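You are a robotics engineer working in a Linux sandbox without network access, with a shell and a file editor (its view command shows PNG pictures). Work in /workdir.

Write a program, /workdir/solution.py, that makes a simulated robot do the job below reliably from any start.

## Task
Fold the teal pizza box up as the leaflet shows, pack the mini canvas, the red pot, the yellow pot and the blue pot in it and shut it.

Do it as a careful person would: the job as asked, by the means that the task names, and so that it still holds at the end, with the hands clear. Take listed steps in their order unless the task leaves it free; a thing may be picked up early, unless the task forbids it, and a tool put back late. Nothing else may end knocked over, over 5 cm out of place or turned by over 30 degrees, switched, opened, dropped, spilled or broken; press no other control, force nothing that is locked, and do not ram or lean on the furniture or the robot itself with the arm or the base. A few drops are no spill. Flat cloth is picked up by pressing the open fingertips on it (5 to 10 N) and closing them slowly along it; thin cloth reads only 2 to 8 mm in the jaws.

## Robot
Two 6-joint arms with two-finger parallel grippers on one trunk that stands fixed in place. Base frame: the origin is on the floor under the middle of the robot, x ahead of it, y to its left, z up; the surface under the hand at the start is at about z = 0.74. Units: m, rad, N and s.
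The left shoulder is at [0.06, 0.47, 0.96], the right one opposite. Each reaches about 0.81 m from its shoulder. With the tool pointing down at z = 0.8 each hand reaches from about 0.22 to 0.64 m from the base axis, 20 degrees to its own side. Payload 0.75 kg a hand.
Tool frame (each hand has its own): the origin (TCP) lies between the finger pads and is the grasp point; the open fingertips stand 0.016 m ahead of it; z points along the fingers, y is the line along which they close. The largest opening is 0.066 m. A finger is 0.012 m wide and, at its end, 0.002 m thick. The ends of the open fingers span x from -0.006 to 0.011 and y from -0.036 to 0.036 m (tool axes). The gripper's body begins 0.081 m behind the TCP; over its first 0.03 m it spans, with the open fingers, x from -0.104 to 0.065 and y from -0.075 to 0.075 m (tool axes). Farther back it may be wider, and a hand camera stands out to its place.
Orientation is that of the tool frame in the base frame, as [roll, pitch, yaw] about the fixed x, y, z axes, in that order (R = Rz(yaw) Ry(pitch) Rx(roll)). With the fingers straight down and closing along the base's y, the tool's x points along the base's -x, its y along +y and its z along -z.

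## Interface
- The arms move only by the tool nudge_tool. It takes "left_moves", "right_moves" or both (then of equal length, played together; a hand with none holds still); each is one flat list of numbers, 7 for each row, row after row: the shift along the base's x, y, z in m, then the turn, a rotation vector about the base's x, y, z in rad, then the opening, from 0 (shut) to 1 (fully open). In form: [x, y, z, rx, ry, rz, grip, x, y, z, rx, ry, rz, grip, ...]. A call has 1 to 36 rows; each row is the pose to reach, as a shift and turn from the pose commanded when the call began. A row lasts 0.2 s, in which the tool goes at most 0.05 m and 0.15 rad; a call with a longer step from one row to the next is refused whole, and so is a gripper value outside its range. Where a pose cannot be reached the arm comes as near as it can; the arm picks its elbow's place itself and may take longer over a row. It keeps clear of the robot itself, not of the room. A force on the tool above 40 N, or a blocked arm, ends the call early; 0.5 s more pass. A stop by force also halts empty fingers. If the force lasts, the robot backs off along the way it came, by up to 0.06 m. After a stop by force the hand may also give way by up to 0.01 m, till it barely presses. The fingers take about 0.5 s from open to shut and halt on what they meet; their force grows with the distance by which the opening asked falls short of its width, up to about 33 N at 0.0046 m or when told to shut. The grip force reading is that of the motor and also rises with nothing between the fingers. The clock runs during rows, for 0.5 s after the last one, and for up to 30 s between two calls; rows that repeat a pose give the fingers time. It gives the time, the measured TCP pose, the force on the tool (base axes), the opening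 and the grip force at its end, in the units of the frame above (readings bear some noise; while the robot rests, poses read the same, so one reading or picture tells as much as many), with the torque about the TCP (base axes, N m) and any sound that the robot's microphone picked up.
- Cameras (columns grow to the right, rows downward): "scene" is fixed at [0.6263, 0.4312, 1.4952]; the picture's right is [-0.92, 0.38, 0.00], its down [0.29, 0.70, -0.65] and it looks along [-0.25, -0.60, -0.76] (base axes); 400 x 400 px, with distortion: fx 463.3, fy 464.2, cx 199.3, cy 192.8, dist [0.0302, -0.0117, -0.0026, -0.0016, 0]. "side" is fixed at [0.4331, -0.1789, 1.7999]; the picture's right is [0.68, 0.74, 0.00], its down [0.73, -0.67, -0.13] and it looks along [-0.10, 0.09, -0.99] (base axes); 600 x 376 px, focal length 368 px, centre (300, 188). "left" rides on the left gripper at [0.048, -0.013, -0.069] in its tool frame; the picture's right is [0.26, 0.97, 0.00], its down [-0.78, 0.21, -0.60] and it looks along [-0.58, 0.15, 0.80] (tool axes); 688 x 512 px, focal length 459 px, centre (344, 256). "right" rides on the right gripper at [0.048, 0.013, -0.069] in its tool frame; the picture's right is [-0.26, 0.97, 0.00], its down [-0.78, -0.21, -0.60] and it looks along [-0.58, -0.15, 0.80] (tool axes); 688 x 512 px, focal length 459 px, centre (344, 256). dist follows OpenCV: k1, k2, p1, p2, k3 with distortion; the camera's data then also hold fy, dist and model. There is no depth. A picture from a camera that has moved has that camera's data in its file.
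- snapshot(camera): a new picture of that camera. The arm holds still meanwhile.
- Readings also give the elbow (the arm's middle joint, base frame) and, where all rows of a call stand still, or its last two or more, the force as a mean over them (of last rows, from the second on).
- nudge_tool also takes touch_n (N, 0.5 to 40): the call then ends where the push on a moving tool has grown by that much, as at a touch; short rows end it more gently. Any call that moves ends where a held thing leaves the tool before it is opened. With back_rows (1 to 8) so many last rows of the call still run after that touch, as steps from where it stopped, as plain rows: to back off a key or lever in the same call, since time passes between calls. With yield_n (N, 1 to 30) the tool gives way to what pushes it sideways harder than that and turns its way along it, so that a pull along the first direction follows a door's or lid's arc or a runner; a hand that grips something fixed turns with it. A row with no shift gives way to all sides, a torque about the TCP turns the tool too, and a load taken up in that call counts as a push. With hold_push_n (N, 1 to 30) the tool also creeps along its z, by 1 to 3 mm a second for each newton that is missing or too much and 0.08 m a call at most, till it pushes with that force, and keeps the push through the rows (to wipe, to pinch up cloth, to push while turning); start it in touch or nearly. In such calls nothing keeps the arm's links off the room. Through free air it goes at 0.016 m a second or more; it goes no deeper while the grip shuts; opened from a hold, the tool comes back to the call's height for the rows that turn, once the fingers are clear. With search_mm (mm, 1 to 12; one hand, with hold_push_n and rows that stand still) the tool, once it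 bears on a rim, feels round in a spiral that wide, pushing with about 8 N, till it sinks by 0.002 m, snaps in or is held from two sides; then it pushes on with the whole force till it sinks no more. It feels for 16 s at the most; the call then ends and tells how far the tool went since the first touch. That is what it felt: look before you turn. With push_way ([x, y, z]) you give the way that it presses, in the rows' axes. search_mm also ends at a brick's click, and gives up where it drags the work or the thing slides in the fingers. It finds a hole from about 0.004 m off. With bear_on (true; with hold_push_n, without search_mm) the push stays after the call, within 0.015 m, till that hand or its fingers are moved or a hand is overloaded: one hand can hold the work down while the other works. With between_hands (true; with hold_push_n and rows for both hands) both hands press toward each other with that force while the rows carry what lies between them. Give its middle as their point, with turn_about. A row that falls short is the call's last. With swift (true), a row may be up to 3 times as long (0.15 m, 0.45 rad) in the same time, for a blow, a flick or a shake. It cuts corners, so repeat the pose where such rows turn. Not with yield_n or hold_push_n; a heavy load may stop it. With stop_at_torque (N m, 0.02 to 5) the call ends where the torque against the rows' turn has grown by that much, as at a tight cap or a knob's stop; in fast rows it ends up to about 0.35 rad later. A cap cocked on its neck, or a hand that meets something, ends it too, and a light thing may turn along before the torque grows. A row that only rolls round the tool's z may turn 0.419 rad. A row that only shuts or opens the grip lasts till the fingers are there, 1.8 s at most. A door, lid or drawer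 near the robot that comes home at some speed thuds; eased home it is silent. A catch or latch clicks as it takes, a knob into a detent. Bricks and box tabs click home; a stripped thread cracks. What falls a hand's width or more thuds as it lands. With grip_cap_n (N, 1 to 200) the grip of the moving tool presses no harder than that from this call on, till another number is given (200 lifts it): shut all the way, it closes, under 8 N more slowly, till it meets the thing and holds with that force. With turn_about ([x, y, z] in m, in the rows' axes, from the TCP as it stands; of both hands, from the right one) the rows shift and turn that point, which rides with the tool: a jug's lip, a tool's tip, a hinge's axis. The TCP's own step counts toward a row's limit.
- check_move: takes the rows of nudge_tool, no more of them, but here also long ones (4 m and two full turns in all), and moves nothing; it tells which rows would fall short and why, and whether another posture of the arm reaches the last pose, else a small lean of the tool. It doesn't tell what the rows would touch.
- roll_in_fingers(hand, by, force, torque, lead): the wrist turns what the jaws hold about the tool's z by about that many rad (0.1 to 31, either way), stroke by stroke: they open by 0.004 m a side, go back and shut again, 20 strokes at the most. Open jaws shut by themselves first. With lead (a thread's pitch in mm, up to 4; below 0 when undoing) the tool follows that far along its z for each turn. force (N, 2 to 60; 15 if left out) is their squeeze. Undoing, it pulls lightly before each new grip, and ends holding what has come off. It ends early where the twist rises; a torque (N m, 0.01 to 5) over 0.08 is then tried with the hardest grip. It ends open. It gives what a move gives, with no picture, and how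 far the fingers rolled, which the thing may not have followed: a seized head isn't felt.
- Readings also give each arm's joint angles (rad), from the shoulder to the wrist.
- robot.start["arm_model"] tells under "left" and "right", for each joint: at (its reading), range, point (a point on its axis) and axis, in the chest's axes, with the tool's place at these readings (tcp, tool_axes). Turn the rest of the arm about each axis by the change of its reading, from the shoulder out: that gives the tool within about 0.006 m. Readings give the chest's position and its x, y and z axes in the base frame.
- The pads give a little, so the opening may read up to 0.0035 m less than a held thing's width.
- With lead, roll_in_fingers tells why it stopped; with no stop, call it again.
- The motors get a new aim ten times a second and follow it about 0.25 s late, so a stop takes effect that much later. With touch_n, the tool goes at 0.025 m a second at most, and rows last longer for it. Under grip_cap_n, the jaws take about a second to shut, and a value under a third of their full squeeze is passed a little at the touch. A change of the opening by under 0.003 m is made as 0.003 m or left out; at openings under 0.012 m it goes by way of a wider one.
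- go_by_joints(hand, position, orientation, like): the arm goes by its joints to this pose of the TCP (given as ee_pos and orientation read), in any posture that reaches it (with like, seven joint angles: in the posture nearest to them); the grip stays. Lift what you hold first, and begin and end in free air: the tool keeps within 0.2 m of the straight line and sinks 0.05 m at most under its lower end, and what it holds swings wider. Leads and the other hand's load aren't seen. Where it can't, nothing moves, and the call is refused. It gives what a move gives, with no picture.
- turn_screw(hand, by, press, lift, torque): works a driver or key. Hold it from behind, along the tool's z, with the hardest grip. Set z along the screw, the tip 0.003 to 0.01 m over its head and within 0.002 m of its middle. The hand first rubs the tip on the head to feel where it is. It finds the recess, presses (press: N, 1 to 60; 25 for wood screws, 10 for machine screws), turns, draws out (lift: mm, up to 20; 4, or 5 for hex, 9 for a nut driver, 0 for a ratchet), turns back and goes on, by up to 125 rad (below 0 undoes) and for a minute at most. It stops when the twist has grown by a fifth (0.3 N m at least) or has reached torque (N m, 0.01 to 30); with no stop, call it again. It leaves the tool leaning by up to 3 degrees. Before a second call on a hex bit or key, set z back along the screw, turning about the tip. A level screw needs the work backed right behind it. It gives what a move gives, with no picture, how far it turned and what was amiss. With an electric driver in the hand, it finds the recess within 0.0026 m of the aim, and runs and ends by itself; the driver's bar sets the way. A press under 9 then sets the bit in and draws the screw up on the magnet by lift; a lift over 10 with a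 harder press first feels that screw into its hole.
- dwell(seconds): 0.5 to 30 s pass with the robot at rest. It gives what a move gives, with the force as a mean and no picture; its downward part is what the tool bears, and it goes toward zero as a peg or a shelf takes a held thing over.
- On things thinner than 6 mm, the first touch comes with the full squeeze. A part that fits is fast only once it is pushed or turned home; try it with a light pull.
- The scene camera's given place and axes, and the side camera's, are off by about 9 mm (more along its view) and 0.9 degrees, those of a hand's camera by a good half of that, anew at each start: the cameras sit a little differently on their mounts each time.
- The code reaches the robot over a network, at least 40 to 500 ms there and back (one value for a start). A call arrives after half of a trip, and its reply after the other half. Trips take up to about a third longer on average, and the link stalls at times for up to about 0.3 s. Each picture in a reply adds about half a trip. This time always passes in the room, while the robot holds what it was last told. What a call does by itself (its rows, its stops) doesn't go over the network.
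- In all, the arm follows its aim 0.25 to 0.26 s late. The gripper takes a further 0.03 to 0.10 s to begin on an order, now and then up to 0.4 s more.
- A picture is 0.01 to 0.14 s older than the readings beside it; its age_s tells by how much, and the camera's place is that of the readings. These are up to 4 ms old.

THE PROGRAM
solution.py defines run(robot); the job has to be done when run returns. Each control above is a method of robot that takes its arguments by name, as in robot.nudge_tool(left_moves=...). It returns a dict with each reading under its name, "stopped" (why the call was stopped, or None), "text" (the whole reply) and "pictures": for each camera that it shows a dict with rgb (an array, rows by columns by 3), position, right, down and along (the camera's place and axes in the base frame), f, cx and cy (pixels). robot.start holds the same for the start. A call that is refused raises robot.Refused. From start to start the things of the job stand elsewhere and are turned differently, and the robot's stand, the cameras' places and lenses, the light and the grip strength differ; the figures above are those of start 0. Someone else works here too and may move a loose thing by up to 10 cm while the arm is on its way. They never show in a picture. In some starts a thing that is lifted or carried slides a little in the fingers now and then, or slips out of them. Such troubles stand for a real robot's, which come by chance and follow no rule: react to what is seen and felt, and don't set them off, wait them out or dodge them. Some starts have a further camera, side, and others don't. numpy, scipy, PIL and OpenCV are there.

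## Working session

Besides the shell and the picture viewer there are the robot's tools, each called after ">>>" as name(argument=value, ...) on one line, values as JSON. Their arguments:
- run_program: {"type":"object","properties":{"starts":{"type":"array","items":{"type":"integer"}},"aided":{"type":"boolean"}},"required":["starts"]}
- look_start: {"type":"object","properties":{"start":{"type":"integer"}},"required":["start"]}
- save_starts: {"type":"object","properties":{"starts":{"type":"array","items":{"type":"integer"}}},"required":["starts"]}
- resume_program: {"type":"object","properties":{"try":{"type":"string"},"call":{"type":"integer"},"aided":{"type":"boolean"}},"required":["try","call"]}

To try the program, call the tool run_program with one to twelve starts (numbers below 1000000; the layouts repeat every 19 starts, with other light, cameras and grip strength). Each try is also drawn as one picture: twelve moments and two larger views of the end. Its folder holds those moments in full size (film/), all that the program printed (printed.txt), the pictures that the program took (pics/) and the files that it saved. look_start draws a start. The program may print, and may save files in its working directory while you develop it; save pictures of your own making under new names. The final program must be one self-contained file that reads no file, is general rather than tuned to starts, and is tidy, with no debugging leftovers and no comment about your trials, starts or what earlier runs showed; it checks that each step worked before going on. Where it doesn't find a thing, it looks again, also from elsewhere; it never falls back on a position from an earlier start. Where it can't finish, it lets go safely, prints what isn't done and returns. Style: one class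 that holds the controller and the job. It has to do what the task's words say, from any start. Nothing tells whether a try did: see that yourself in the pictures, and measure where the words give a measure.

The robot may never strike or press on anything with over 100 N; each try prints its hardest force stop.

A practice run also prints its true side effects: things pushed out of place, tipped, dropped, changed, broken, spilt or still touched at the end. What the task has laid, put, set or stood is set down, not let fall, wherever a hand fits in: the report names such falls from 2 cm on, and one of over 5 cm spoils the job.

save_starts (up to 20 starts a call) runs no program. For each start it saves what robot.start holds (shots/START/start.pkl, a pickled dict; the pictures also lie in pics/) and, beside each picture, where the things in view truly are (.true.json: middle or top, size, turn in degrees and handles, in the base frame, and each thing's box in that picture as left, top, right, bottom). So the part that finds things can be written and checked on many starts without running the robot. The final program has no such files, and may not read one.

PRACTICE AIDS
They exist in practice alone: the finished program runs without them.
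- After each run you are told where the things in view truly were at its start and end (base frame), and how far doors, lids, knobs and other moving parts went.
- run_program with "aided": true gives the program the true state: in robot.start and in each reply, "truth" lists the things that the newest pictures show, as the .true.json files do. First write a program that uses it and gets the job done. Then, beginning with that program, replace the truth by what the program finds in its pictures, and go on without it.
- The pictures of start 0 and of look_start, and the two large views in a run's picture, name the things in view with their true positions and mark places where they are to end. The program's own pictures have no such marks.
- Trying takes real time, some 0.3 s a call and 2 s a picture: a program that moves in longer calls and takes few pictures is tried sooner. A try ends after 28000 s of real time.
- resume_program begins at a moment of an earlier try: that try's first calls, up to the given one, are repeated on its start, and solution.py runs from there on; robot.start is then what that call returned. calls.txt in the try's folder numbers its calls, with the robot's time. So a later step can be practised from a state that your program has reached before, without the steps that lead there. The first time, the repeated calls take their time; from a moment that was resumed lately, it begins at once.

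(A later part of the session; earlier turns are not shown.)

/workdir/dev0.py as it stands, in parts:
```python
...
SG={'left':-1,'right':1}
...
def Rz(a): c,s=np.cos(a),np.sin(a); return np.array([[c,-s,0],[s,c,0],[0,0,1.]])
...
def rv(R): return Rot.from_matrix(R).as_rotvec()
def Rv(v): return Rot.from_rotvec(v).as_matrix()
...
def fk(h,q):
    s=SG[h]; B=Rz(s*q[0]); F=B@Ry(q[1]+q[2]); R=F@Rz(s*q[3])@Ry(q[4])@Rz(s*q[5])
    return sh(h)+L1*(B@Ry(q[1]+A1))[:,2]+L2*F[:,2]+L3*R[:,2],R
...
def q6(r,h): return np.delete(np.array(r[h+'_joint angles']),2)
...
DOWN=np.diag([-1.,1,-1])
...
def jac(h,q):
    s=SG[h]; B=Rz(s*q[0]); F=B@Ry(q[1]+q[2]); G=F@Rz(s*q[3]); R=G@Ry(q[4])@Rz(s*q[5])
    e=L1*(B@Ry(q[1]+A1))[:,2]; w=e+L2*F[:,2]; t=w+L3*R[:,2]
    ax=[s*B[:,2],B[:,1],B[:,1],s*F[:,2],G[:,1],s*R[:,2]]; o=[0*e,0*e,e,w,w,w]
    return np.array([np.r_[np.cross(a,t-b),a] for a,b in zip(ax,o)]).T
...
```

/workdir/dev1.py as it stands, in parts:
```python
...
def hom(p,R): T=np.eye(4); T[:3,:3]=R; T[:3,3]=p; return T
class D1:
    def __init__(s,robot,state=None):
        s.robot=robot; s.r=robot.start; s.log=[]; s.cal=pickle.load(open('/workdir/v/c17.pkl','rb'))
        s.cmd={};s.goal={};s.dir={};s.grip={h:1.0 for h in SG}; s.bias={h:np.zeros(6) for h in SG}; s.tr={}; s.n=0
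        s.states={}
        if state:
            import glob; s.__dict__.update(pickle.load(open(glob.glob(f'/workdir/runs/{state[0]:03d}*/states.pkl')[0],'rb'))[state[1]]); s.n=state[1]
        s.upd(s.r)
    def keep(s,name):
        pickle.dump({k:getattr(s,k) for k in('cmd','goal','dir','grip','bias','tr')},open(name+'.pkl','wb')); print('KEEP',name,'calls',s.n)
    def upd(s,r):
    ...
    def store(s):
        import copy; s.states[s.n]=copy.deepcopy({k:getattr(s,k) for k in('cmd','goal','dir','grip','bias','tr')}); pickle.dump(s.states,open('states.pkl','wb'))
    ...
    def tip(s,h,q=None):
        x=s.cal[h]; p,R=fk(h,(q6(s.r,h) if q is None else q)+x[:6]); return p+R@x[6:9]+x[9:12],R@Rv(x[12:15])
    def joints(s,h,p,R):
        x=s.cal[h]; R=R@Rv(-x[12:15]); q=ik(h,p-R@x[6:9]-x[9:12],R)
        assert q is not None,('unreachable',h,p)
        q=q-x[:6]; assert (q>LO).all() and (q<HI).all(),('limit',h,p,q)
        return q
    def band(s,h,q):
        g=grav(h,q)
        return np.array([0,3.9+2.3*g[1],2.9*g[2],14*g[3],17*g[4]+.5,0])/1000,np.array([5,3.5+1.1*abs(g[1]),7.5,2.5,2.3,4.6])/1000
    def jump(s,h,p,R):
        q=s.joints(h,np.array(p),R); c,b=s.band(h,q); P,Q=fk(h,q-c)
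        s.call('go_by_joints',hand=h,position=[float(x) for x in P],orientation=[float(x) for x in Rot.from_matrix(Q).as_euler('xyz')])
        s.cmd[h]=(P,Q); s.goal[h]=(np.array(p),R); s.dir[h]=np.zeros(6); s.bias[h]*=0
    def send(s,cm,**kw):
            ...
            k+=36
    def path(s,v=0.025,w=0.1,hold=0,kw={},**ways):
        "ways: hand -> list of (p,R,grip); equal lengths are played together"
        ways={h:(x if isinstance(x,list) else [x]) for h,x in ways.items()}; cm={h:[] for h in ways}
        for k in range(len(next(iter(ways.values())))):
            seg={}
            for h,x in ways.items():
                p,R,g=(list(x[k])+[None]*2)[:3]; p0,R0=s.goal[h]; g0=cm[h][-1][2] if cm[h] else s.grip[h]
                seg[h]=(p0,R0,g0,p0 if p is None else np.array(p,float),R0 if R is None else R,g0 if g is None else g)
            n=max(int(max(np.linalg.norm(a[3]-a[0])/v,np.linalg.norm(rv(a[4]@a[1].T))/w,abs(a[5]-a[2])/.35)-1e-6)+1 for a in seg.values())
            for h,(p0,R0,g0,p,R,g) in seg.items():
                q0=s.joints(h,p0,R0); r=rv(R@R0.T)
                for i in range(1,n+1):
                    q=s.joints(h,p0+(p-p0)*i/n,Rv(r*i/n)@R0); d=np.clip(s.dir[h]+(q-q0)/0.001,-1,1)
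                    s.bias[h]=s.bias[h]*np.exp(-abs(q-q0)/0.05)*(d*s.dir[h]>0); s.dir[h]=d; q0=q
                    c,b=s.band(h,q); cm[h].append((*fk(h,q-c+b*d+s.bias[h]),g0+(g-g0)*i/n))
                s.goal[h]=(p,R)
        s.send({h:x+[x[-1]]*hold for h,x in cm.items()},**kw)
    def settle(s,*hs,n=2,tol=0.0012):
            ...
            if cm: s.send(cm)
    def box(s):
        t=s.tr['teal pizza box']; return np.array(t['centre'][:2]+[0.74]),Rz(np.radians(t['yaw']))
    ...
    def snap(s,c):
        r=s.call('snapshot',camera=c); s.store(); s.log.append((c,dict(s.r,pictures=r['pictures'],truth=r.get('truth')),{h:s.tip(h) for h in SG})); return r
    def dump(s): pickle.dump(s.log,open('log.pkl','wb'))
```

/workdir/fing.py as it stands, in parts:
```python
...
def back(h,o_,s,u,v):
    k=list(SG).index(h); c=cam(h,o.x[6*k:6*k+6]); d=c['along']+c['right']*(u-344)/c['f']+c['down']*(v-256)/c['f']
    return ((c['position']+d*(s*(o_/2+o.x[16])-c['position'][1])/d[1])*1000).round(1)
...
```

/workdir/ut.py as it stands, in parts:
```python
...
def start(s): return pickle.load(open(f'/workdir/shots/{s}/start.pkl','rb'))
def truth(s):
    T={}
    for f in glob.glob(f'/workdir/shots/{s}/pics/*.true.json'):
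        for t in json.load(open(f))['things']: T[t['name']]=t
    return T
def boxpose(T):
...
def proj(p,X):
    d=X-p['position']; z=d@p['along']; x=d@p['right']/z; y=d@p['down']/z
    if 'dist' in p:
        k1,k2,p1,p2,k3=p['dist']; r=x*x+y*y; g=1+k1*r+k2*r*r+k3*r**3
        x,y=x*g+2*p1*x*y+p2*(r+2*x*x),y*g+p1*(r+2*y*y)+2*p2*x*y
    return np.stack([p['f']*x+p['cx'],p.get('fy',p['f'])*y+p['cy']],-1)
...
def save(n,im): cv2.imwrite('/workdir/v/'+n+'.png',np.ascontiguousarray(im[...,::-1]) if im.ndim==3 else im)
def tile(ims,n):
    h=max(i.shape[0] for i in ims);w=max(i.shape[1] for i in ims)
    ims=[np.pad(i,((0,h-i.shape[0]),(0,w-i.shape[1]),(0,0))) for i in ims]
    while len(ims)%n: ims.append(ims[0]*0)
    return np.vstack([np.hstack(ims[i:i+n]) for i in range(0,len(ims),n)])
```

>>> resume_program(try="018_start17", call=73, aided=true)

```text
start 17: the program ran to its end; ended at 145 s after 16 calls; force stops 0; side effects: kit box is still touched; picture: runs/019_start17/film.png
truly, at the start (base frame, m): teal pizza box middle [0.408, -0.032, 0.741], turned 177.0 degrees; mini canvas middle [0.551, 0.341, 0.749], turned -136.0 degrees; teal pizza box inside top [0.408, -0.034, 0.743], turned 177.0 degrees; red pot middle [0.433, 0.311, 0.75], turned -96.0 degrees; yellow pot middle [0.379, 0.222, 0.75], turned -60.0 degrees; blue pot middle [0.285, 0.218, 0.75], turned -122.0 degrees; teal pizza box right side middle [0.296, -0.026, 0.741], turned to 0.0 degrees (shut 90.0, open 0.0); teal pizza box right back ear middle [0.289, -0.142, 0.741], turned to 0.0 degrees (shut 90.0, open 0.0); teal pizza box right front ear middle [0.303, 0.091, 0.741], turned to -0.0 degrees (shut 90.0, open 0.0); teal pizza box back wall middle [0.401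, -0.15, 0.741], turned to -0.0 degrees (shut 90.0, open 0.0); teal pizza box front wall middle [0.415, 0.085, 0.741], turned to -0.0 degrees (shut 90.0, open 0.0); teal pizza box wall top middle [0.416, 0.113, 0.741], turned to -0.0 degrees (shut 90.0, open 0.0); teal pizza box inner wall middle [0.418, 0.142, 0.741], turned to 0.0 degrees (shut 90.0, open 0.0); teal pizza box right lid wing middle [0.292, -0.259, 0.741], turned to 0.0 degrees (shut 90.0, open 0.0); teal pizza box left side middle [0.52, -0.039, 0.741], turned to 0.0 degrees (shut 90.0, open 0.0); teal pizza box lid middle [0.394, -0.261, 0.741], turned to 0.0 degrees (shut 90.0, open 0.0)
truly, at the end (base frame, m): teal pizza box middle [0.461, -0.027, 0.741], turned -179.0 degrees; mini canvas middle [0.551, 0.341, 0.749], turned -136.0 degrees; teal pizza box inside top [0.461, -0.029, 0.743], turned -179.0 degrees; red pot middle [0.433, 0.311, 0.75], turned -96.0 degrees; yellow pot middle [0.379, 0.222, 0.75], turned -60.0 degrees; blue pot middle [0.285, 0.218, 0.75], turned -122.0 degrees; teal pizza box front wall middle [0.46, 0.09, 0.742], turned to 0.2 degrees (shut 90.0, open 0.0); teal pizza box wall top middle [0.46, 0.119, 0.742], turned to -0.0 degrees (shut 90.0, open 0.0); teal pizza box left front ear middle [0.572, 0.091, 0.742], turned to 0.3 degrees (shut 90.0, open 0.0); teal pizza box right side middle [0.373, -0.028, 0.767], turned to 86.9 degrees (shut 90.0, open 0.0); teal pizza box inner wall middle [0.46, 0.147, 0.742], turned to 0.0 degrees (shut 90.0, open 0.0); teal pizza box left side middle [0.573, -0.026, 0.742], turned to 1.0 degrees (shut 90.0, open 0.0); teal pizza box right back ear middle [0.357, -0.139, 0.766], turned to -38.0 degrees (shut 90.0, open 0.0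); teal pizza box right front ear middle [0.354, 0.083, 0.766], turned to -38.0 degrees (shut 90.0, open 0.0); teal pizza box back wall middle [0.462, -0.145, 0.741], turned to 0.0 degrees (shut 90.0, open 0.0); teal pizza box left back ear middle [0.574, -0.143, 0.742], turned to 0.8 degrees (shut 90.0, open 0.0)
truly, parts that move: teal pizza box right side turns from 90 (shut) to 0 (open) degrees: 0 at the start, 0 to 161.7 on the way, 86.9 at the end; teal pizza box right back ear turns from 90 (shut) to 0 (open) degrees: 0 at the start, -78.9 to 0 on the way, -38 at the end; teal pizza box right front ear turns from 90 (shut) to 0 (open) degrees: -0 at the start, -78.8 to -0 on the way, -38 at the end; teal pizza box back wall turns from 90 (shut) to 0 (open) degrees: -0 at the start, -0 to 0.1 on the way, 0 at the end; teal pizza box front wall turns from 90 (shut) to 0 (open) degrees: -0 at the start, -0 to 0.2 on the way, 0.2 at the end; teal pizza box wall top turns from 90 (shut) to 0 (open) degrees: -0 at the start, -0 to -0 on the way, -0 at the end; teal pizza box inner wall turns from 90 (shut) to 0 (open) degrees: 0 at the start, 0 to 0 on the way, 0 at the end; teal pizza box right lid wing turns from 90 (shut) to 0 (open) degrees: 0 at the start, 0 to 0.2 on the way, 0.2 at the end
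74 t50 [120.2  22.5  30. ] ang 71.6 [0.45, -0.027, 0.741] 176.0 0 [-2.2, -0.3, -6.8] [2. 0. 1.]
75 t70 [107.5  22.   38.9] ang 83.1 [0.451, -0.027, 0.741] 176.0 0 [-3.4, -2.0, -5.4] [ 4. -1.  2.]
76 t90 [93.9 19.8 43.7] ang 95.2 [0.452, -0.027, 0.741] 177.0 0 [-9.9, -7.8, 2.8] [ 6. -2.  2.]
77 t105 [83.4 19.5 43. ] ang 105.6 [0.454, -0.028, 0.741] 178.0 0 [-11.5, -6.0, 2.9] [ 8. -3.  1.]
78 t120 [68.9 21.2 40.1] ang 123.0 [0.454, -0.028, 0.741] 178.0 0 [-10.9, -6.3, 5.3] [ 8. -4.  1.]
79 t130 [61.  21.9 38.2] ang 133.0 [0.454, -0.028, 0.741] 178.0 0 [-10.2, -6.3, 4.4] [ 8. -5. -1.]
80 t140 [59.2 19.5 34.4] ang 137.1 [0.454, -0.028, 0.741] 178.0 0 [-12.2, -7.2, 8.5] [10. -8. -4.]
81 t150 [58.6 15.7 30.4] ang 141.9 [0.455, -0.028, 0.741] 178.0 0 [-13.7, -6.2, 11.1] [ 14. -13.  -7.]
82 t160 [56.5 13.5 26.6] ang 147.3 [0.456, -0.027, 0.741] 178.0 0 [-17.7, -8.1, 19.1] [ 19. -20. -13.]
83 t170 [52.1 13.1 18.9] ang 158.9 [0.458, -0.027, 0.741] 179.0 0 [-17.7, -4.9, 20.3] [ 22. -27. -18.]
84 t175 [52.2 12.9 16.1] ang 161.7 [0.46, -0.026, 0.741] 180.0 0 [-21.8, -7.3, 27.4] [ 21. -28. -20.]
87 rest [164.1  18.5  88.8] ang 86.9 [0.461, -0.027, 0.741] -179.0 0 [-0.7, -2.0, -6.2] [ 21. -28. -20.]
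88 dwell [163.8  16.6  91. ] ang 86.9 [0.461, -0.027, 0.741] -179.0 0 [1.6, -0.4, -5.3] [ 21. -28. -20.]
89 dwell [162.9  14.5  95.3] ang 86.9 [0.461, -0.027, 0.741] -179.0 0 [2.0, 0.9, -1.8] [ 21. -28. -20.]
```

```bash
cd /workdir
cat > top.py <<'EOF'
from ut import *
I=[]
sc=0.33
for s in range(19):
    st=start(s); T=truth(s); p=st['pictures']['side']
    xs=np.arange(950,-50,-1/sc)/1000; ys=np.arange(700,-800,-1/sc)/1000
    y,x=np.meshgrid(ys,xs); u=proj(p,np.stack([x,y,x*0+.74],-1)).astype(np.float32)
    im=cv2.remap(p['rgb'],u[...,0],u[...,1],cv2.INTER_LINEAR); im=(255*(im/255)**0.6).astype(np.uint8)
    px=lambda P: np.c_[(700-P[:,1]*1000)*sc,(950-P[:,0]*1000)*sc].astype(np.int32)
    bp=boxpose(T); R=np.array([[np.cos(bp[2]),-np.sin(bp[2])],[np.sin(bp[2]),np.cos(bp[2])]])
    o=np.array([(83,-200),(87,-148),(137,-148),(137,148),(85,148),(125,198),(125,293),(80,314),(65,358)])/1000; o=np.r_[o,o[::-1]*[-1,1]]
    cv2.polylines(im,[px(o@R.T+bp[:2])],1,(0,255,255))
    for k in('leaflet','mini canvas','red pot','yellow pot','blue pot'):
        if k in T:
            t=T[k]; a=np.radians(t['yaw']); R=np.array([[np.cos(a),-np.sin(a)],[np.sin(a),np.cos(a)]])
            cv2.polylines(im,[px(np.array([(1,1),(1,-1),(-1,-1),(-1,1)])*t['size'][:2]/2@R.T+t['centre'][:2])],1,(255,0,255))
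    for sy in(.47,-.47): cv2.circle(im,tuple(px(np.array([[.06,sy]]))[0].tolist()),int(590*sc),(0,255,0))
    cv2.line(im,(0,int(760*sc)),(999,int(760*sc)),(255,0,0))
    cv2.putText(im,f'{s} y{np.degrees(bp[2])%360:.0f}',(3,14),0,0.5,(255,255,0),1); I.append(im)
save('a',tile(I[:12],3)); save('b',tile(I[12:],3))
EOF
python3 top.py
```

```text
(no output)
```

View /workdir/v/a.png

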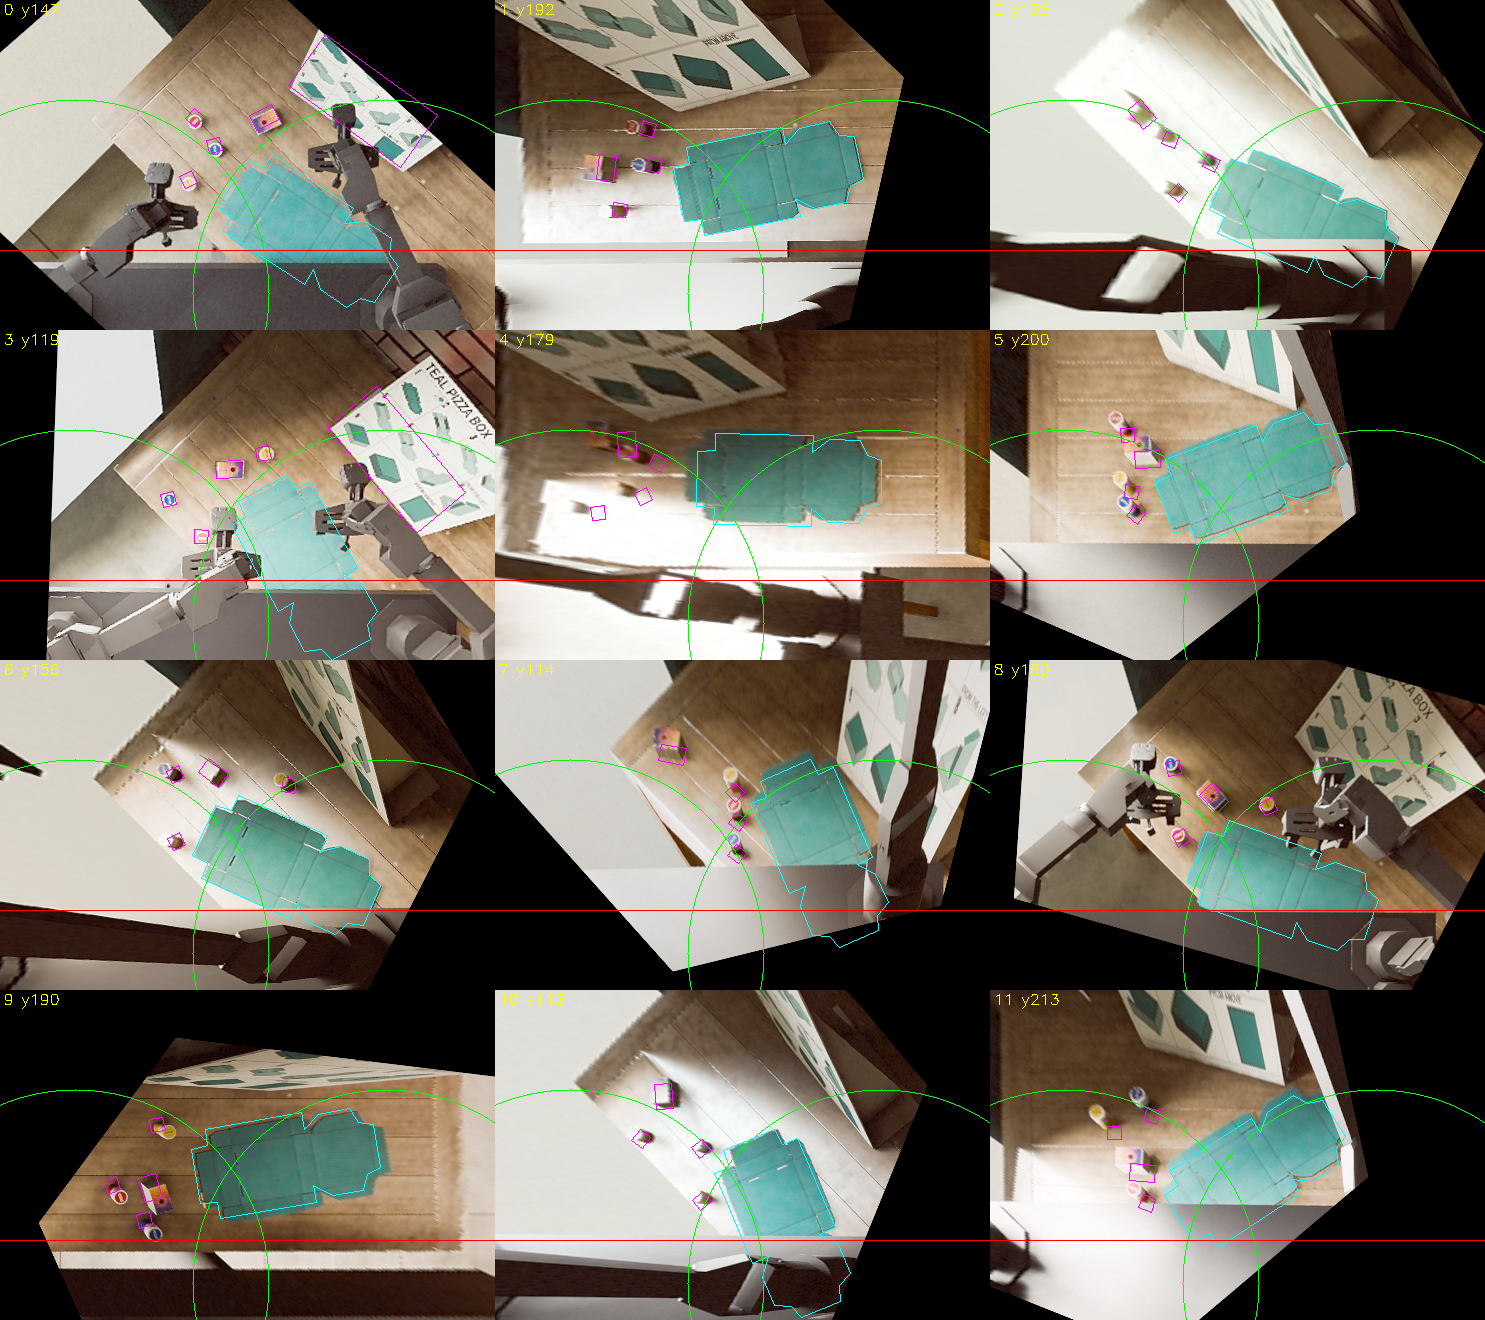

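View /workdir/v/b.png

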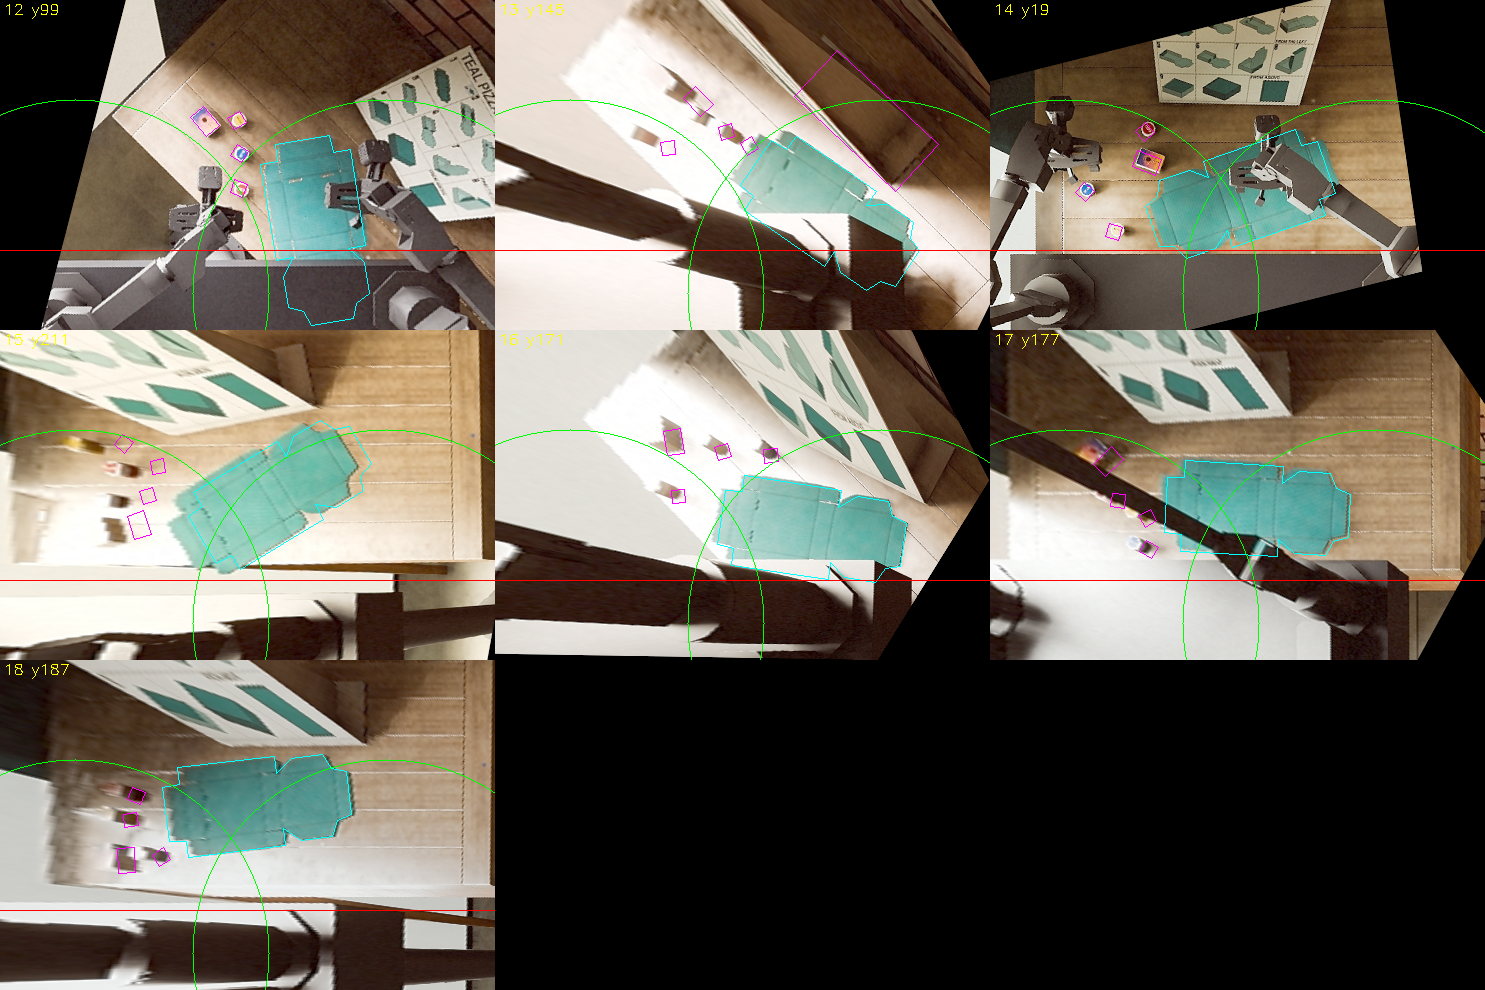

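```bash
cd /workdir
cat > dev2.py <<'EOF'
from dev1 import *
rad=np.radians; Z=np.array([0,0,1.])
def hd(a): return np.array([np.cos(rad(a)),np.sin(rad(a)),0])
def lean(R,a,toward): return Rv(rad(a)*np.cross(Z,hd(toward)))@R
def tool(look,a=0,toward=0): return lean(Rz(rad(look))@DOWN,a,toward)
SHORT={'right side':'Rs','left side':'Ls','right front ear':'Rfe','left front ear':'Lfe','right back ear':'Rbe','left back ear':'Lbe','front wall':'fw','wall top':'top','inner wall':'iw','back wall':'bw','lid':'lid','right lid wing':'Rw','left lid wing':'Lw','lid flap':'flap'}
class D2(D1):
    def fix(s):
        s.c,s.B=s.box()
    def W(s,p,R=None,o=None):
        return (s.c+s.B@np.array(p,float)/1000,None if R is None else s.B@R,None if o is None else o/66)
    def F(s,p,R,u,o,g=None):
        "the fingertip lying toward u at p"
        return s.W(np.array(p)-np.sign(R[:,1]@u)*R[:,1]*o/2,R,o if g is None else g)
    def loc(s,h):
        c,B=s.box(); return B.T@(s.tip(h)[0]-c)*1000
    def ang(s,k): return s.tr[k]['now']
    def sh(s,tag,*hs,parts=None):
        s.store(); t=s.tr['teal pizza box']; o=f'{s.n} {tag}'
        for h in hs: o+=f" {h[0]}{s.loc(h).round().astype(int)} e{(s.B.T@(s.tip(h)[0]-s.goal[h][0])*1000).round().astype(int)} o{s.r[h+'_opening']*1000:.0f}/{s.r[h+'_finger_force']:.0f}"
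        print(o,f"| {t['centre'][0]*1000:.0f},{t['centre'][1]*1000:.0f},{t['centre'][2]*1000:.0f} {t['yaw']:.0f} t{t['tilt']}",' '.join(f"{v}={s.ang(k):.0f}" for k,v in SHORT.items() if k in s.seen and (abs(s.ang(k))>2 if parts is None else v in parts.split())))
    def hold(s,h,x,y,R,push=12,zs=2.8,high=70):
        s.jump(h,*s.W((x,y,high),R)[:2]); s.path(**{h:s.W((x,y,12),R,66)}); s.settle(h,n=1)
        s.path(**{h:s.W((x,y,zs+2-push))},v=0.006); s.sh('hold',h)
    def up(s,h,z=90,o=None):
        p=s.goal[h][0].copy(); p[2]=0.74+z/1000; s.path(**{h:(p,None,None if o is None else o/66)})
    def pinch(s,h,out,hinge,L,along,look,tilt=0,top=42,span=None,inset=8,jump=True):
        u=hd(out); t=np.cross(Z,u); R0=lean(Rz(rad(look))@DOWN,tilt,out+90)
        P=lambda a,z,r,o,g=None: s.F(u*a+t*along+Z*z,lean(R0,r,out+180),-u,o,g)
        a=hinge-inset; o=min(66,L+inset+6); w=L+inset
        if jump: s.jump(h,*P(a,70,-2.2,o)[:2])
        s.path(**{h:P(a,12,-2.2,o)}); s.settle(h)
        s.path(**{h:P(a,-10,-2.2,o)},v=0.006); s.sh('press',h)
        s.path(**{h:P(a+2,-10,-2.2,w,w-7)},kw=dict(grip_cap_n=12),hold=6); s.sh('cap',h)
        s.path(**{h:[P(a+2,-10,r,w,w-7 if r<10 else w-14) for r in np.linspace(2,top,9)]},w=0.06); s.sh('roll',h)
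        s.path(**{h:[P(a+2,-10,r,w,w-14) for r in np.linspace(top,top*.5,4)[1:]]},w=0.06)
        s.path(**{h:P(a+2,2,top*.5,w,w-14)}); s.path(**{h:P(a,8,top*.5,66)},kw=dict(grip_cap_n=200)); s.sh('open',h)
    def over(s,h,out,hinge,L,along,look,t0,t1,tilt=0,roll=0,steps=6):
        u=hd(out); t=np.cross(Z,u); R=lean(lean(Rz(rad(look))@DOWN,tilt,out+90),roll,out+180)
        P=lambda a,z: s.F(u*a+t*along+Z*z,R,u,66)
        d=min(L*np.sin(rad(t0))-4,14)
        def A(th):
            c,n=np.cos(rad(th)),np.sin(rad(th))
            if th<=90: return P(hinge+L*c+1.4*n,1.4+L*n-d)
            return P(hinge+(L-d)*c+1.4*n,1.4+(L-d)*n-1.4*c)
        e=hinge+L*np.cos(rad(t0))
        s.path(**{h:[P(e+9,L*np.sin(rad(t0))+6),P(e+9,1.4+L*np.sin(rad(t0))-d)]}); s.sh('pre',h)
        off=np.zeros(3); prev=t0
        for th in np.linspace(t0,t1,steps+1)[1:]:
            s.path(**{h:[(A(x)[0]+off,A(x)[1]) for x in np.linspace(prev,th,3)[1:]]},v=0.012); prev=th
            off+=0.8*(A(th)[0]-s.tip(h)[0]); off*=min(1,0.03/np.linalg.norm(off)); s.sh(f'th{th:.0f}',h)
        rest=0.57*(t1-10)
        s.path(**{h:[(A(x)[0]+off*(x-rest)/(t1-rest),) for x in np.linspace(t1,rest,5)[1:]]+[(A(rest)[0]+s.B@u*0.012,)]},v=0.015)
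        s.up(h); s.sh('rest',h)
EOF
cat > solution.py <<'EOF'
import sys; sys.path.insert(0,'/workdir')
from dev2 import *
def run(robot):
    d=D2(robot); d.fix()
    d.hold('left',0,-55,tool(90,30,-90))
    for out,along in ((0,70),(180,-70)):
        d.fix(); d.pinch('right',out,86.5,51.3,along,90)
        d.fix(); d.over('right',out,86.5,51.3,along,90,d.ang('right side' if out==0 else 'left side'),130)
    d.snap('scene')
EOF
```

```text
(no output)
```

>>> run_program(starts=[17], aided=true)

```text
start 17: the program crashed; ended at 41 s after 29 calls; force stops 0; side effects: kit box is still touched; kit box left side is still touched; picture: runs/020_start17/film.png
truly, at the start (base frame, m): teal pizza box middle [0.408, -0.032, 0.741], turned 177.0 degrees; mini canvas middle [0.551, 0.341, 0.749], turned -136.0 degrees; teal pizza box inside top [0.408, -0.034, 0.743], turned 177.0 degrees; red pot middle [0.433, 0.311, 0.75], turned -96.0 degrees; yellow pot middle [0.379, 0.222, 0.75], turned -60.0 degrees; blue pot middle [0.285, 0.218, 0.75], turned -122.0 degrees; teal pizza box right side middle [0.296, -0.026, 0.741], turned to 0.0 degrees (shut 90.0, open 0.0); teal pizza box right back ear middle [0.289, -0.142, 0.741], turned to 0.0 degrees (shut 90.0, open 0.0); teal pizza box right front ear middle [0.303, 0.091, 0.741], turned to -0.0 degrees (shut 90.0, open 0.0); teal pizza box back wall middle [0.401, -0.15, 0.741], turned to -0.0 degrees (shut 90.0, open 0.0); teal pizza box front wall middle [0.415, 0.085, 0.741], turned to -0.0 degrees (shut 90.0, open 0.0); teal pizza box wall top middle [0.416, 0.113, 0.741], turned to -0.0 degrees (shut 90.0, open 0.0); teal pizza box inner wall middle [0.418, 0.142, 0.741], turned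 to 0.0 degrees (shut 90.0, open 0.0); teal pizza box right lid wing middle [0.292, -0.259, 0.741], turned to 0.0 degrees (shut 90.0, open 0.0); teal pizza box left side middle [0.52, -0.039, 0.741], turned to 0.0 degrees (shut 90.0, open 0.0); teal pizza box lid middle [0.394, -0.261, 0.741], turned to 0.0 degrees (shut 90.0, open 0.0)
truly, at the end (base frame, m): teal pizza box middle [0.415, -0.038, 0.741], turned 178.0 degrees; mini canvas middle [0.551, 0.341, 0.749], turned -136.0 degrees; teal pizza box inside top [0.415, -0.04, 0.743], turned 178.0 degrees; red pot middle [0.433, 0.311, 0.75], turned -96.0 degrees; yellow pot middle [0.379, 0.222, 0.75], turned -60.0 degrees; blue pot middle [0.285, 0.218, 0.75], turned -122.0 degrees; teal pizza box left back ear middle [0.522, -0.159, 0.742], turned to 0.1 degrees (shut 90.0, open 0.0); teal pizza box front wall middle [0.419, 0.079, 0.742], turned to 0.1 degrees (shut 90.0, open 0.0); teal pizza box left side middle [0.527, -0.042, 0.742], turned to 0.2 degrees (shut 90.0, open 0.0); teal pizza box inner wall middle [0.421, 0.136, 0.742], turned to -0.0 degrees (shut 90.0, open 0.0); teal pizza box back wall middle [0.41, -0.155, 0.741], turned to 0.0 degrees (shut 90.0, open 0.0); teal pizza box right front ear middle [0.307, 0.084, 0.742], turned to 0.1 degrees (shut 90.0, open 0.0); teal pizza box right side middle [0.303, -0.034, 0.742], turned to 0.2 degrees (shut 90.0, open 0.0); teal pizza box left front ear middle [0.531, 0.075, 0.742], turned to 0.1 degrees (shut 90.0, open 0.0); teal pizza box left lid wing middle [0.508, -0.274, 0.742], turned to 0.0 degrees (shut 90.0, open 0.0); teal pizza box lid middle [0.406, -0.267, 0.742], turned to -0.0 degrees (shut 90.0, open 0.0)
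truly, parts that move: teal pizza box right side turns from 90 (shut) to 0 (open) degrees: 0 at the start, 0 to 0.2 on the way, 0.2 at the end; teal pizza box right back ear turns from 90 (shut) to 0 (open) degrees: 0 at the start, 0 to 0.2 on the way, 0.2 at the end; teal pizza box right front ear turns from 90 (shut) to 0 (open) degrees: -0 at the start, -0 to 0.1 on the way, 0.1 at the end; teal pizza box back wall turns from 90 (shut) to 0 (open) degrees: -0 at the start, -0 to 0.1 on the way, 0 at the end; teal pizza box front wall turns from 90 (shut) to 0 (open) degrees: -0 at the start, -0 to 0.1 on the way, 0.1 at the end; teal pizza box wall top turns from 90 (shut) to 0 (open) degrees: -0 at the start, -0 to -0 on the way, -0 at the end; teal pizza box inner wall turns from 90 (shut) to 0 (open) degrees: 0 at the start, 0 to 0 on the way, -0 at the end; teal pizza box right lid wing turns from 90 (shut) to 0 (open) degrees: 0 at the start, 0 to 0 on the way, 0 at the end
4 hold l[ -1 -54   6] e[-3  5 13] o66/0 | 410,-36,741 177 t0 
9 press r[110  67   4] e[-2 -2 15] o66/0 | 411,-37,741 177 t0 
10 cap r[117  65   3] e[ 5 -3 14] o54/5 | 411,-38,741 177 t0 
11 roll r[104  63  20] e[ 1 -5 10] o47/0 | 411,-38,741 177 t0 
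14 open r[114  67  19] e[ 3 -1 -1] o66/0 | 411,-38,741 177 t0 
15 pre r[116  70   4] e[ 1  0 -2] o66/0 | 412,-38,741 177 t0 
16 th22 r[103  69  24] e[ 0 -1  0] o66/0 | 412,-38,741 177 t0 
17 th43 r[92 71 40] e[-1  0  0] o66/0 | 412,-38,741 177 t0 
18 th65 r[79 70 52] e[1 0 1] o66/0 | 412,-38,741 177 t0 
19 th87 r[59 70 57] e[1 0 1] o66/0 | 412,-38,741 177 t0 
20 th108 r[38 70 54] e[0 0 1] o66/0 | 412,-38,741 177 t0 
21 th130 r[21 70 45] e[1 0 1] o66/0 | 412,-38,741 177 t0 
23 rest r[86 70 89] e[-1  0 -1] o66/0 | 412,-38,741 177 t0 
28 press r[-111   71    2] e[-1  1 13] o66/0 | 413,-38,741 177 t0 
29 cap r[-112   71    3] e[-6 -1 14] o52/2 | 415,-38,741 178 t0 
Traceback (most recent call last):
  File "solution.py", line 7, in run
    d.fix(); d.pinch('right',out,86.5,51.3,along,90)
             ~~~~~~~^^^^^^^^^^^^^^^^^^^^^^^^^^^^^^^^
  File "/workdir/dev2.py", line 35, in pinch
    s.path(**{h:[P(a+2,-10,r,w,w-7 if r<10 else w-14) for r in np.linspace(2,top,9)]},w=0.06); s.sh('roll',h)
    ~~~~~~^^^^^^^^^^^^^^^^^^^^^^^^^^^^^^^^^^^^^^^^^^^^^^^^^^^^^^^^^^^^^^^^^^^^^^^^^^^^^^^^^^^
  File "/workdir/dev1.py", line 68, in path
    q=s.joints(h,p0+(p-p0)*i/n,Rv(r*i/n)@R0); d=np.clip(s.dir[h]+(q-q0)/0.001,-1,1)
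  File "/workdir/dev1.py", line 29, in joints
    q=q-x[:6]; assert (q>LO).all() and (q<HI).all(),('limit',h,p,q)
                      ^^^^^^^^^^^^^^^^^^^^^^^^^^^^^
AssertionError: ('limit', 'right', array([ 0.5138, -0.1134,  0.7457]), array([ 0.8332,  0.8233,  1.4456, -0.8054,  0.6067,  3.0647]))
```

```bash
cd /workdir && python3 - <<'EOF'
s=open('dev1.py').read()
old=s[s.index("    def path("):s.index("    def box(")]
new='''    def push(s,h,q,F): return jac(h,q)[:3].T@F/KP
    def path(s,v=0.025,w=0.1,hold=0,kw={},**ways):
        "ways: hand -> list of (p,R,grip,force); equal lengths are played together"
        ways={h:(x if isinstance(x,list) else [x]) for h,x in ways.items()}; cm={h:[] for h in ways}
        for k in range(len(next(iter(ways.values())))):
            seg={}
            for h,x in ways.items():
                p,R,g,F=(list(x[k])+[None]*3)[:4]; p0,R0=s.goal[h]; g0=cm[h][-1][2] if cm[h] else s.grip[h]
                seg[h]=(p0,R0,g0,p0 if p is None else np.array(p,float),R0 if R is None else R,g0 if g is None else g,s.force[h],np.zeros(3) if F is None else np.array(F,float))
            n=max(int(max(np.linalg.norm(a[3]-a[0])/v,np.linalg.norm(rv(a[4]@a[1].T))/w,abs(a[5]-a[2])/.35,np.linalg.norm(a[7]-a[6])/3)-1e-6)+1 for a in seg.values())
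            for h,(p0,R0,g0,p,R,g,F0,F) in seg.items():
                q0=s.joints(h,p0,R0); r=rv(R@R0.T)
                for i in range(1,n+1):
                    q=s.joints(h,p0+(p-p0)*i/n,Rv(r*i/n)@R0); d=np.clip(s.dir[h]+(q-q0)/0.001,-1,1)
                    s.bias[h]=s.bias[h]*np.exp(-abs(q-q0)/0.05)*(d*s.dir[h]>0); s.dir[h]=d; q0=q
                    c,b=s.band(h,q); cm[h].append((*fk(h,q-c+b*d+s.bias[h]+s.push(h,q,F0+(F-F0)*i/n)),g0+(g-g0)*i/n))
                s.goal[h]=(p,R); s.force[h]=F
        s.send({h:x+[x[-1]]*hold for h,x in cm.items()},**kw)
    def settle(s,*hs,n=2,tol=0.0012):
        for k in range(n):
            cm={}
            for h in hs:
                if np.linalg.norm(s.tip(h)[0]-s.goal[h][0])<tol: continue
                q=s.joints(h,*s.goal[h]); e=q-q6(s.r,h); m=abs(e)>0.0015; same=e*s.dir[h]>0.9*abs(e)
                s.bias[h]=np.where(m,np.where(same,s.bias[h]+e,0),s.bias[h]); s.dir[h]=np.where(m,np.sign(e),s.dir[h])
                c,b=s.band(h,q); cm[h]=[(*fk(h,q-c+b*s.dir[h]+s.bias[h]+s.push(h,q,s.force[h])),s.grip[h])]
            if cm: s.send(cm)
'''
s=s.replace(old,new).replace("class D1:","KP=np.array([43,265,227,10,37,10.])\nclass D1:").replace("s.states={}","s.states={}; s.force={h:np.zeros(3) for h in SG}").replace("'bias','tr')","'bias','tr','force')").replace("s.bias[h]*=0","s.bias[h]*=0; s.force[h]=np.zeros(3)")
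open('dev1.py','w').write(s)
s=open('dev2.py').read()
s=s.replace('''    def W(s,p,R=None,o=None):
        return (s.c+s.B@np.array(p,float)/1000,None if R is None else s.B@R,None if o is None else o/66)
    def F(s,p,R,u,o,g=None):
        "the fingertip lying toward u at p"
        return s.W(np.array(p)-np.sign(R[:,1]@u)*R[:,1]*o/2,R,o if g is None else g)''','''    def W(s,p,R=None,o=None,f=None):
        return (s.c+s.B@np.array(p,float)/1000,None if R is None else s.B@R,None if o is None else o/66,None if f is None else s.B@f)
    def F(s,p,R,u,o,g=None,f=None):
        "the fingertip lying toward u at p"
        return s.W(np.array(p)-np.sign(R[:,1]@u)*R[:,1]*o/2,R,o if g is None else g,f)''')
old=s[s.index("    def hold("):s.index("    def up(")]
s=s.replace(old,'''    def hold(s,h,x,y,R,push=20,high=70):
        z=4.5+4.8*abs(R[2,0])
        s.jump(h,*s.W((x,y,high),R)[:2]); s.path(**{h:s.W((x,y,12),R,66)}); s.settle(h,n=1)
        s.path(**{h:[s.W((x,y,z),R,66,-2*Z),s.W((x,y,z-1),R,66,-push*Z)]},v=0.006); s.sh('hold',h); print(s.r[h+'_wrist_force'],s.r[h+'_torque'])
    def lift(s,h,out,hinge,L,along,look,tilt=0,top=45,roll=-8,N=7,k=0.13,steps=3):
        u=hd(out); t=np.cross(Z,u); R=lean(lean(Rz(rad(look))@DOWN,tilt,out+90),roll,out+180)
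        P=lambda a,z,f=None: s.F(u*a+t*along+Z*z,R,u,66,None,f)
        z=1.5+4.8*abs(R[2,0]); e=hinge+L
        s.jump(h,*P(e+10,70)[:2]); s.path(**{h:P(e+10,z+5)}); s.settle(h,n=1)
        s.path(**{h:[P(e+8,z-1,-3*Z),P(e+2,z-1,-3*Z-3*u),P(e-1,z-1,-3*Z-N*u)]},v=0.004); s.sh('edge',h)
        p,Q=s.tip(h); f=s.B.T@(p-s.c+np.sign(Q[:,1]@s.B@u)*Q[:,1]*0.033)*1000; e=f@u; z=f[2]; print('   edge',e-hinge-L,z)
        def A(th,N=N):
            c,n=np.cos(rad(th)),np.sin(rad(th)); T=k*rad(min(th,0.43*th+5.7))/L*1000
            return P(e-L+L*c,z+L*n,-N*(u*c+Z*n)+T*(Z*c-u*n))
        for i in range(steps):
            s.path(**{h:[A(x) for x in np.linspace(top*i/steps,top*(i+1)/steps,4)[1:]]},v=0.008); s.sh(f'lift{top*(i+1)/steps:.0f}',h)
        r=0.57*(top-10)
        s.path(**{h:[A((top+r)/2,4),A(r,1),P(e-L+L*np.cos(rad(r))+9,z+L*np.sin(rad(r)))]}); s.sh('off',h)
''')
open('dev2.py','w').write(s)
EOF
cat > solution.py <<'EOF'
import sys; sys.path.insert(0,'/workdir')
from dev2 import *
def run(robot):
    d=D2(robot); d.fix()
    d.hold('left',0,-40,tool(90,30,-90))
    for out,sg,k in ((0,1,'right side'),(180,-1,'left side')):
        for N in (6,9):
            d.fix(); d.lift('right',out,86.5,51.3,55*sg,-90,25*sg,N=N)
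            if d.ang(k)>10: break
        else: continue
        d.fix(); d.over('right',out,86.5,51.3,55*sg,-90,d.ang(k),130,25*sg,-8)
    d.snap('scene')
EOF
```

```text
(no output)
```

>>> run_program(starts=[17], aided=true)

```text
start 17: the program crashed; ended at 25 s after 18 calls; force stops 0; side effects: kit box is still touched; picture: runs/021_start17/film.png
truly, at the start (base frame, m): teal pizza box middle [0.408, -0.032, 0.741], turned 177.0 degrees; mini canvas middle [0.551, 0.341, 0.749], turned -136.0 degrees; teal pizza box inside top [0.408, -0.034, 0.743], turned 177.0 degrees; red pot middle [0.433, 0.311, 0.75], turned -96.0 degrees; yellow pot middle [0.379, 0.222, 0.75], turned -60.0 degrees; blue pot middle [0.285, 0.218, 0.75], turned -122.0 degrees; teal pizza box right side middle [0.296, -0.026, 0.741], turned to 0.0 degrees (shut 90.0, open 0.0); teal pizza box right back ear middle [0.289, -0.142, 0.741], turned to 0.0 degrees (shut 90.0, open 0.0); teal pizza box right front ear middle [0.303, 0.091, 0.741], turned to -0.0 degrees (shut 90.0, open 0.0); teal pizza box back wall middle [0.401, -0.15, 0.741], turned to -0.0 degrees (shut 90.0, open 0.0); teal pizza box front wall middle [0.415, 0.085, 0.741], turned to -0.0 degrees (shut 90.0, open 0.0); teal pizza box wall top middle [0.416, 0.113, 0.741], turned to -0.0 degrees (shut 90.0, open 0.0); teal pizza box inner wall middle [0.418, 0.142, 0.741], turned to 0.0 degrees (shut 90.0, open 0.0); teal pizza box right lid wing middle [0.292, -0.259, 0.741], turned to 0.0 degrees (shut 90.0, open 0.0); teal pizza box left side middle [0.52, -0.039, 0.741], turned to 0.0 degrees (shut 90.0, open 0.0); teal pizza box lid middle [0.394, -0.261, 0.741], turned to 0.0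 degrees (shut 90.0, open 0.0)
truly, at the end (base frame, m): teal pizza box middle [0.428, -0.017, 0.741], turned -171.0 degrees; mini canvas middle [0.551, 0.341, 0.749], turned -136.0 degrees; teal pizza box inside top [0.428, -0.019, 0.743], turned -171.0 degrees; red pot middle [0.433, 0.311, 0.75], turned -96.0 degrees; yellow pot middle [0.379, 0.222, 0.75], turned -60.0 degrees; blue pot middle [0.285, 0.218, 0.75], turned -122.0 degrees; teal pizza box right side middle [0.317, -0.034, 0.741], turned to 0.0 degrees (shut 90.0, open 0.0); teal pizza box right back ear middle [0.334, -0.149, 0.742], turned to 0.3 degrees (shut 90.0, open 0.0); teal pizza box front wall middle [0.41, 0.099, 0.742], turned to 0.2 degrees (shut 90.0, open 0.0); teal pizza box wall top middle [0.406, 0.128, 0.742], turned to -0.0 degrees (shut 90.0, open 0.0); teal pizza box left side middle [0.539, 0.0, 0.742], turned to 0.3 degrees (shut 90.0, open 0.0); teal pizza box right front ear middle [0.299, 0.083, 0.742], turned to 0.0 degrees (shut 90.0, open 0.0); teal pizza box inner wall middle [0.402, 0.156, 0.742], turned to -0.0 degrees (shut 90.0, open 0.0); teal pizza box left front ear middle [0.521, 0.116, 0.742], turned to 0.2 degrees (shut 90.0, open 0.0); teal pizza box back wall middle [0.445, -0.133, 0.742], turned to 0.1 degrees (shut 90.0, open 0.0); teal pizza box right lid wing middle [0.361, -0.262, 0.742], turned to 0.0 degrees (shut 90.0, open 0.0)
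truly, parts that move: teal pizza box right side turns from 90 (shut) to 0 (open) degrees: 0 at the start, 0 to 1.3 on the way, 0 at the end; teal pizza box right back ear turns from 90 (shut) to 0 (open) degrees: 0 at the start, 0 to 0.3 on the way, 0.3 at the end; teal pizza box right front ear turns from 90 (shut) to 0 (open) degrees: -0 at the start, -0 to -0 on the way, 0 at the end; teal pizza box back wall turns from 90 (shut) to 0 (open) degrees: -0 at the start, -0 to 0.1 on the way, 0.1 at the end; teal pizza box front wall turns from 90 (shut) to 0 (open) degrees: -0 at the start, -0 to 0.2 on the way, 0.2 at the end; teal pizza box wall top turns from 90 (shut) to 0 (open) degrees: -0 at the start, -0 to -0 on the way, -0 at the end; teal pizza box inner wall turns from 90 (shut) to 0 (open) degrees: 0 at the start, 0 to 0 on the way, -0 at the end; teal pizza box right lid wing turns from 90 (shut) to 0 (open) degrees: 0 at the start, 0 to 0 on the way, 0 at the end
4 hold l[ -1 -39   7] e[-1  1  1] o66/0 | 408,-32,741 177 t0 
[-1.4, -3.0, 23.4] [-0.04, 0.73, 0.44]
7 edge r[105  57   8] e[1 2 1] o66/0 | 408,-32,741 177 t0 
   edge 0.03729203199044662 3.453678376553959
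8 lift15 r[84 67 24] e[-29  12   2] o66/0 | 414,-28,741 -180 t0 
9 lift30 r[82 66 34] e[-25  11   0] o66/0 | 414,-28,741 -180 t0 
10 lift45 r[78 68 42] e[-21  12  -3] o66/0 | 414,-28,741 -180 t0 
11 off r[121  52  25] e[ 1 -1  0] o66/0 | 414,-28,741 -180 t0 
14 edge r[104  56   8] e[-1  1  1] o66/0 | 414,-28,741 -180 t0 
   edge -1.5871282044985975 3.4969944173825493
15 lift15 r[87 72 24] e[-41  19   2] o66/0 | 428,-17,741 -171 t0 
16 lift30 r[87 72 34] e[-36  18   0] o66/0 | 428,-17,741 -171 t0 
17 lift45 r[86 72 41] e[-29  19  -3] o66/0 | 428,-17,741 -171 t0 
18 off r[133  45  25] e[ 1  0 -1] o66/0 | 428,-17,741 -171 t0 
Traceback (most recent call last):
  File "solution.py", line 8, in run
    d.fix(); d.lift('right',out,86.5,51.3,55*sg,-90,25*sg,N=N)
             ~~~~~~^^^^^^^^^^^^^^^^^^^^^^^^^^^^^^^^^^^^^^^^^^^
  File "/workdir/dev2.py", line 30, in lift
    s.jump(h,*P(e+10,70)[:2]); s.path(**{h:P(e+10,z+5)}); s.settle(h,n=1)
    ~~~~~~^^^^^^^^^^^^^^^^^^^
  File "/workdir/dev1.py", line 36, in jump
    q=s.joints(h,np.array(p),R); c,b=s.band(h,q); P,Q=fk(h,q-c)
  File "/workdir/dev1.py", line 29, in joints
    assert q is not None,('unreachable',h,p)
           ^^^^^^^^^^^^^
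AssertionError: ('unreachable', 'right', array([ 0.5503, -0.0533,  0.8146]))
```

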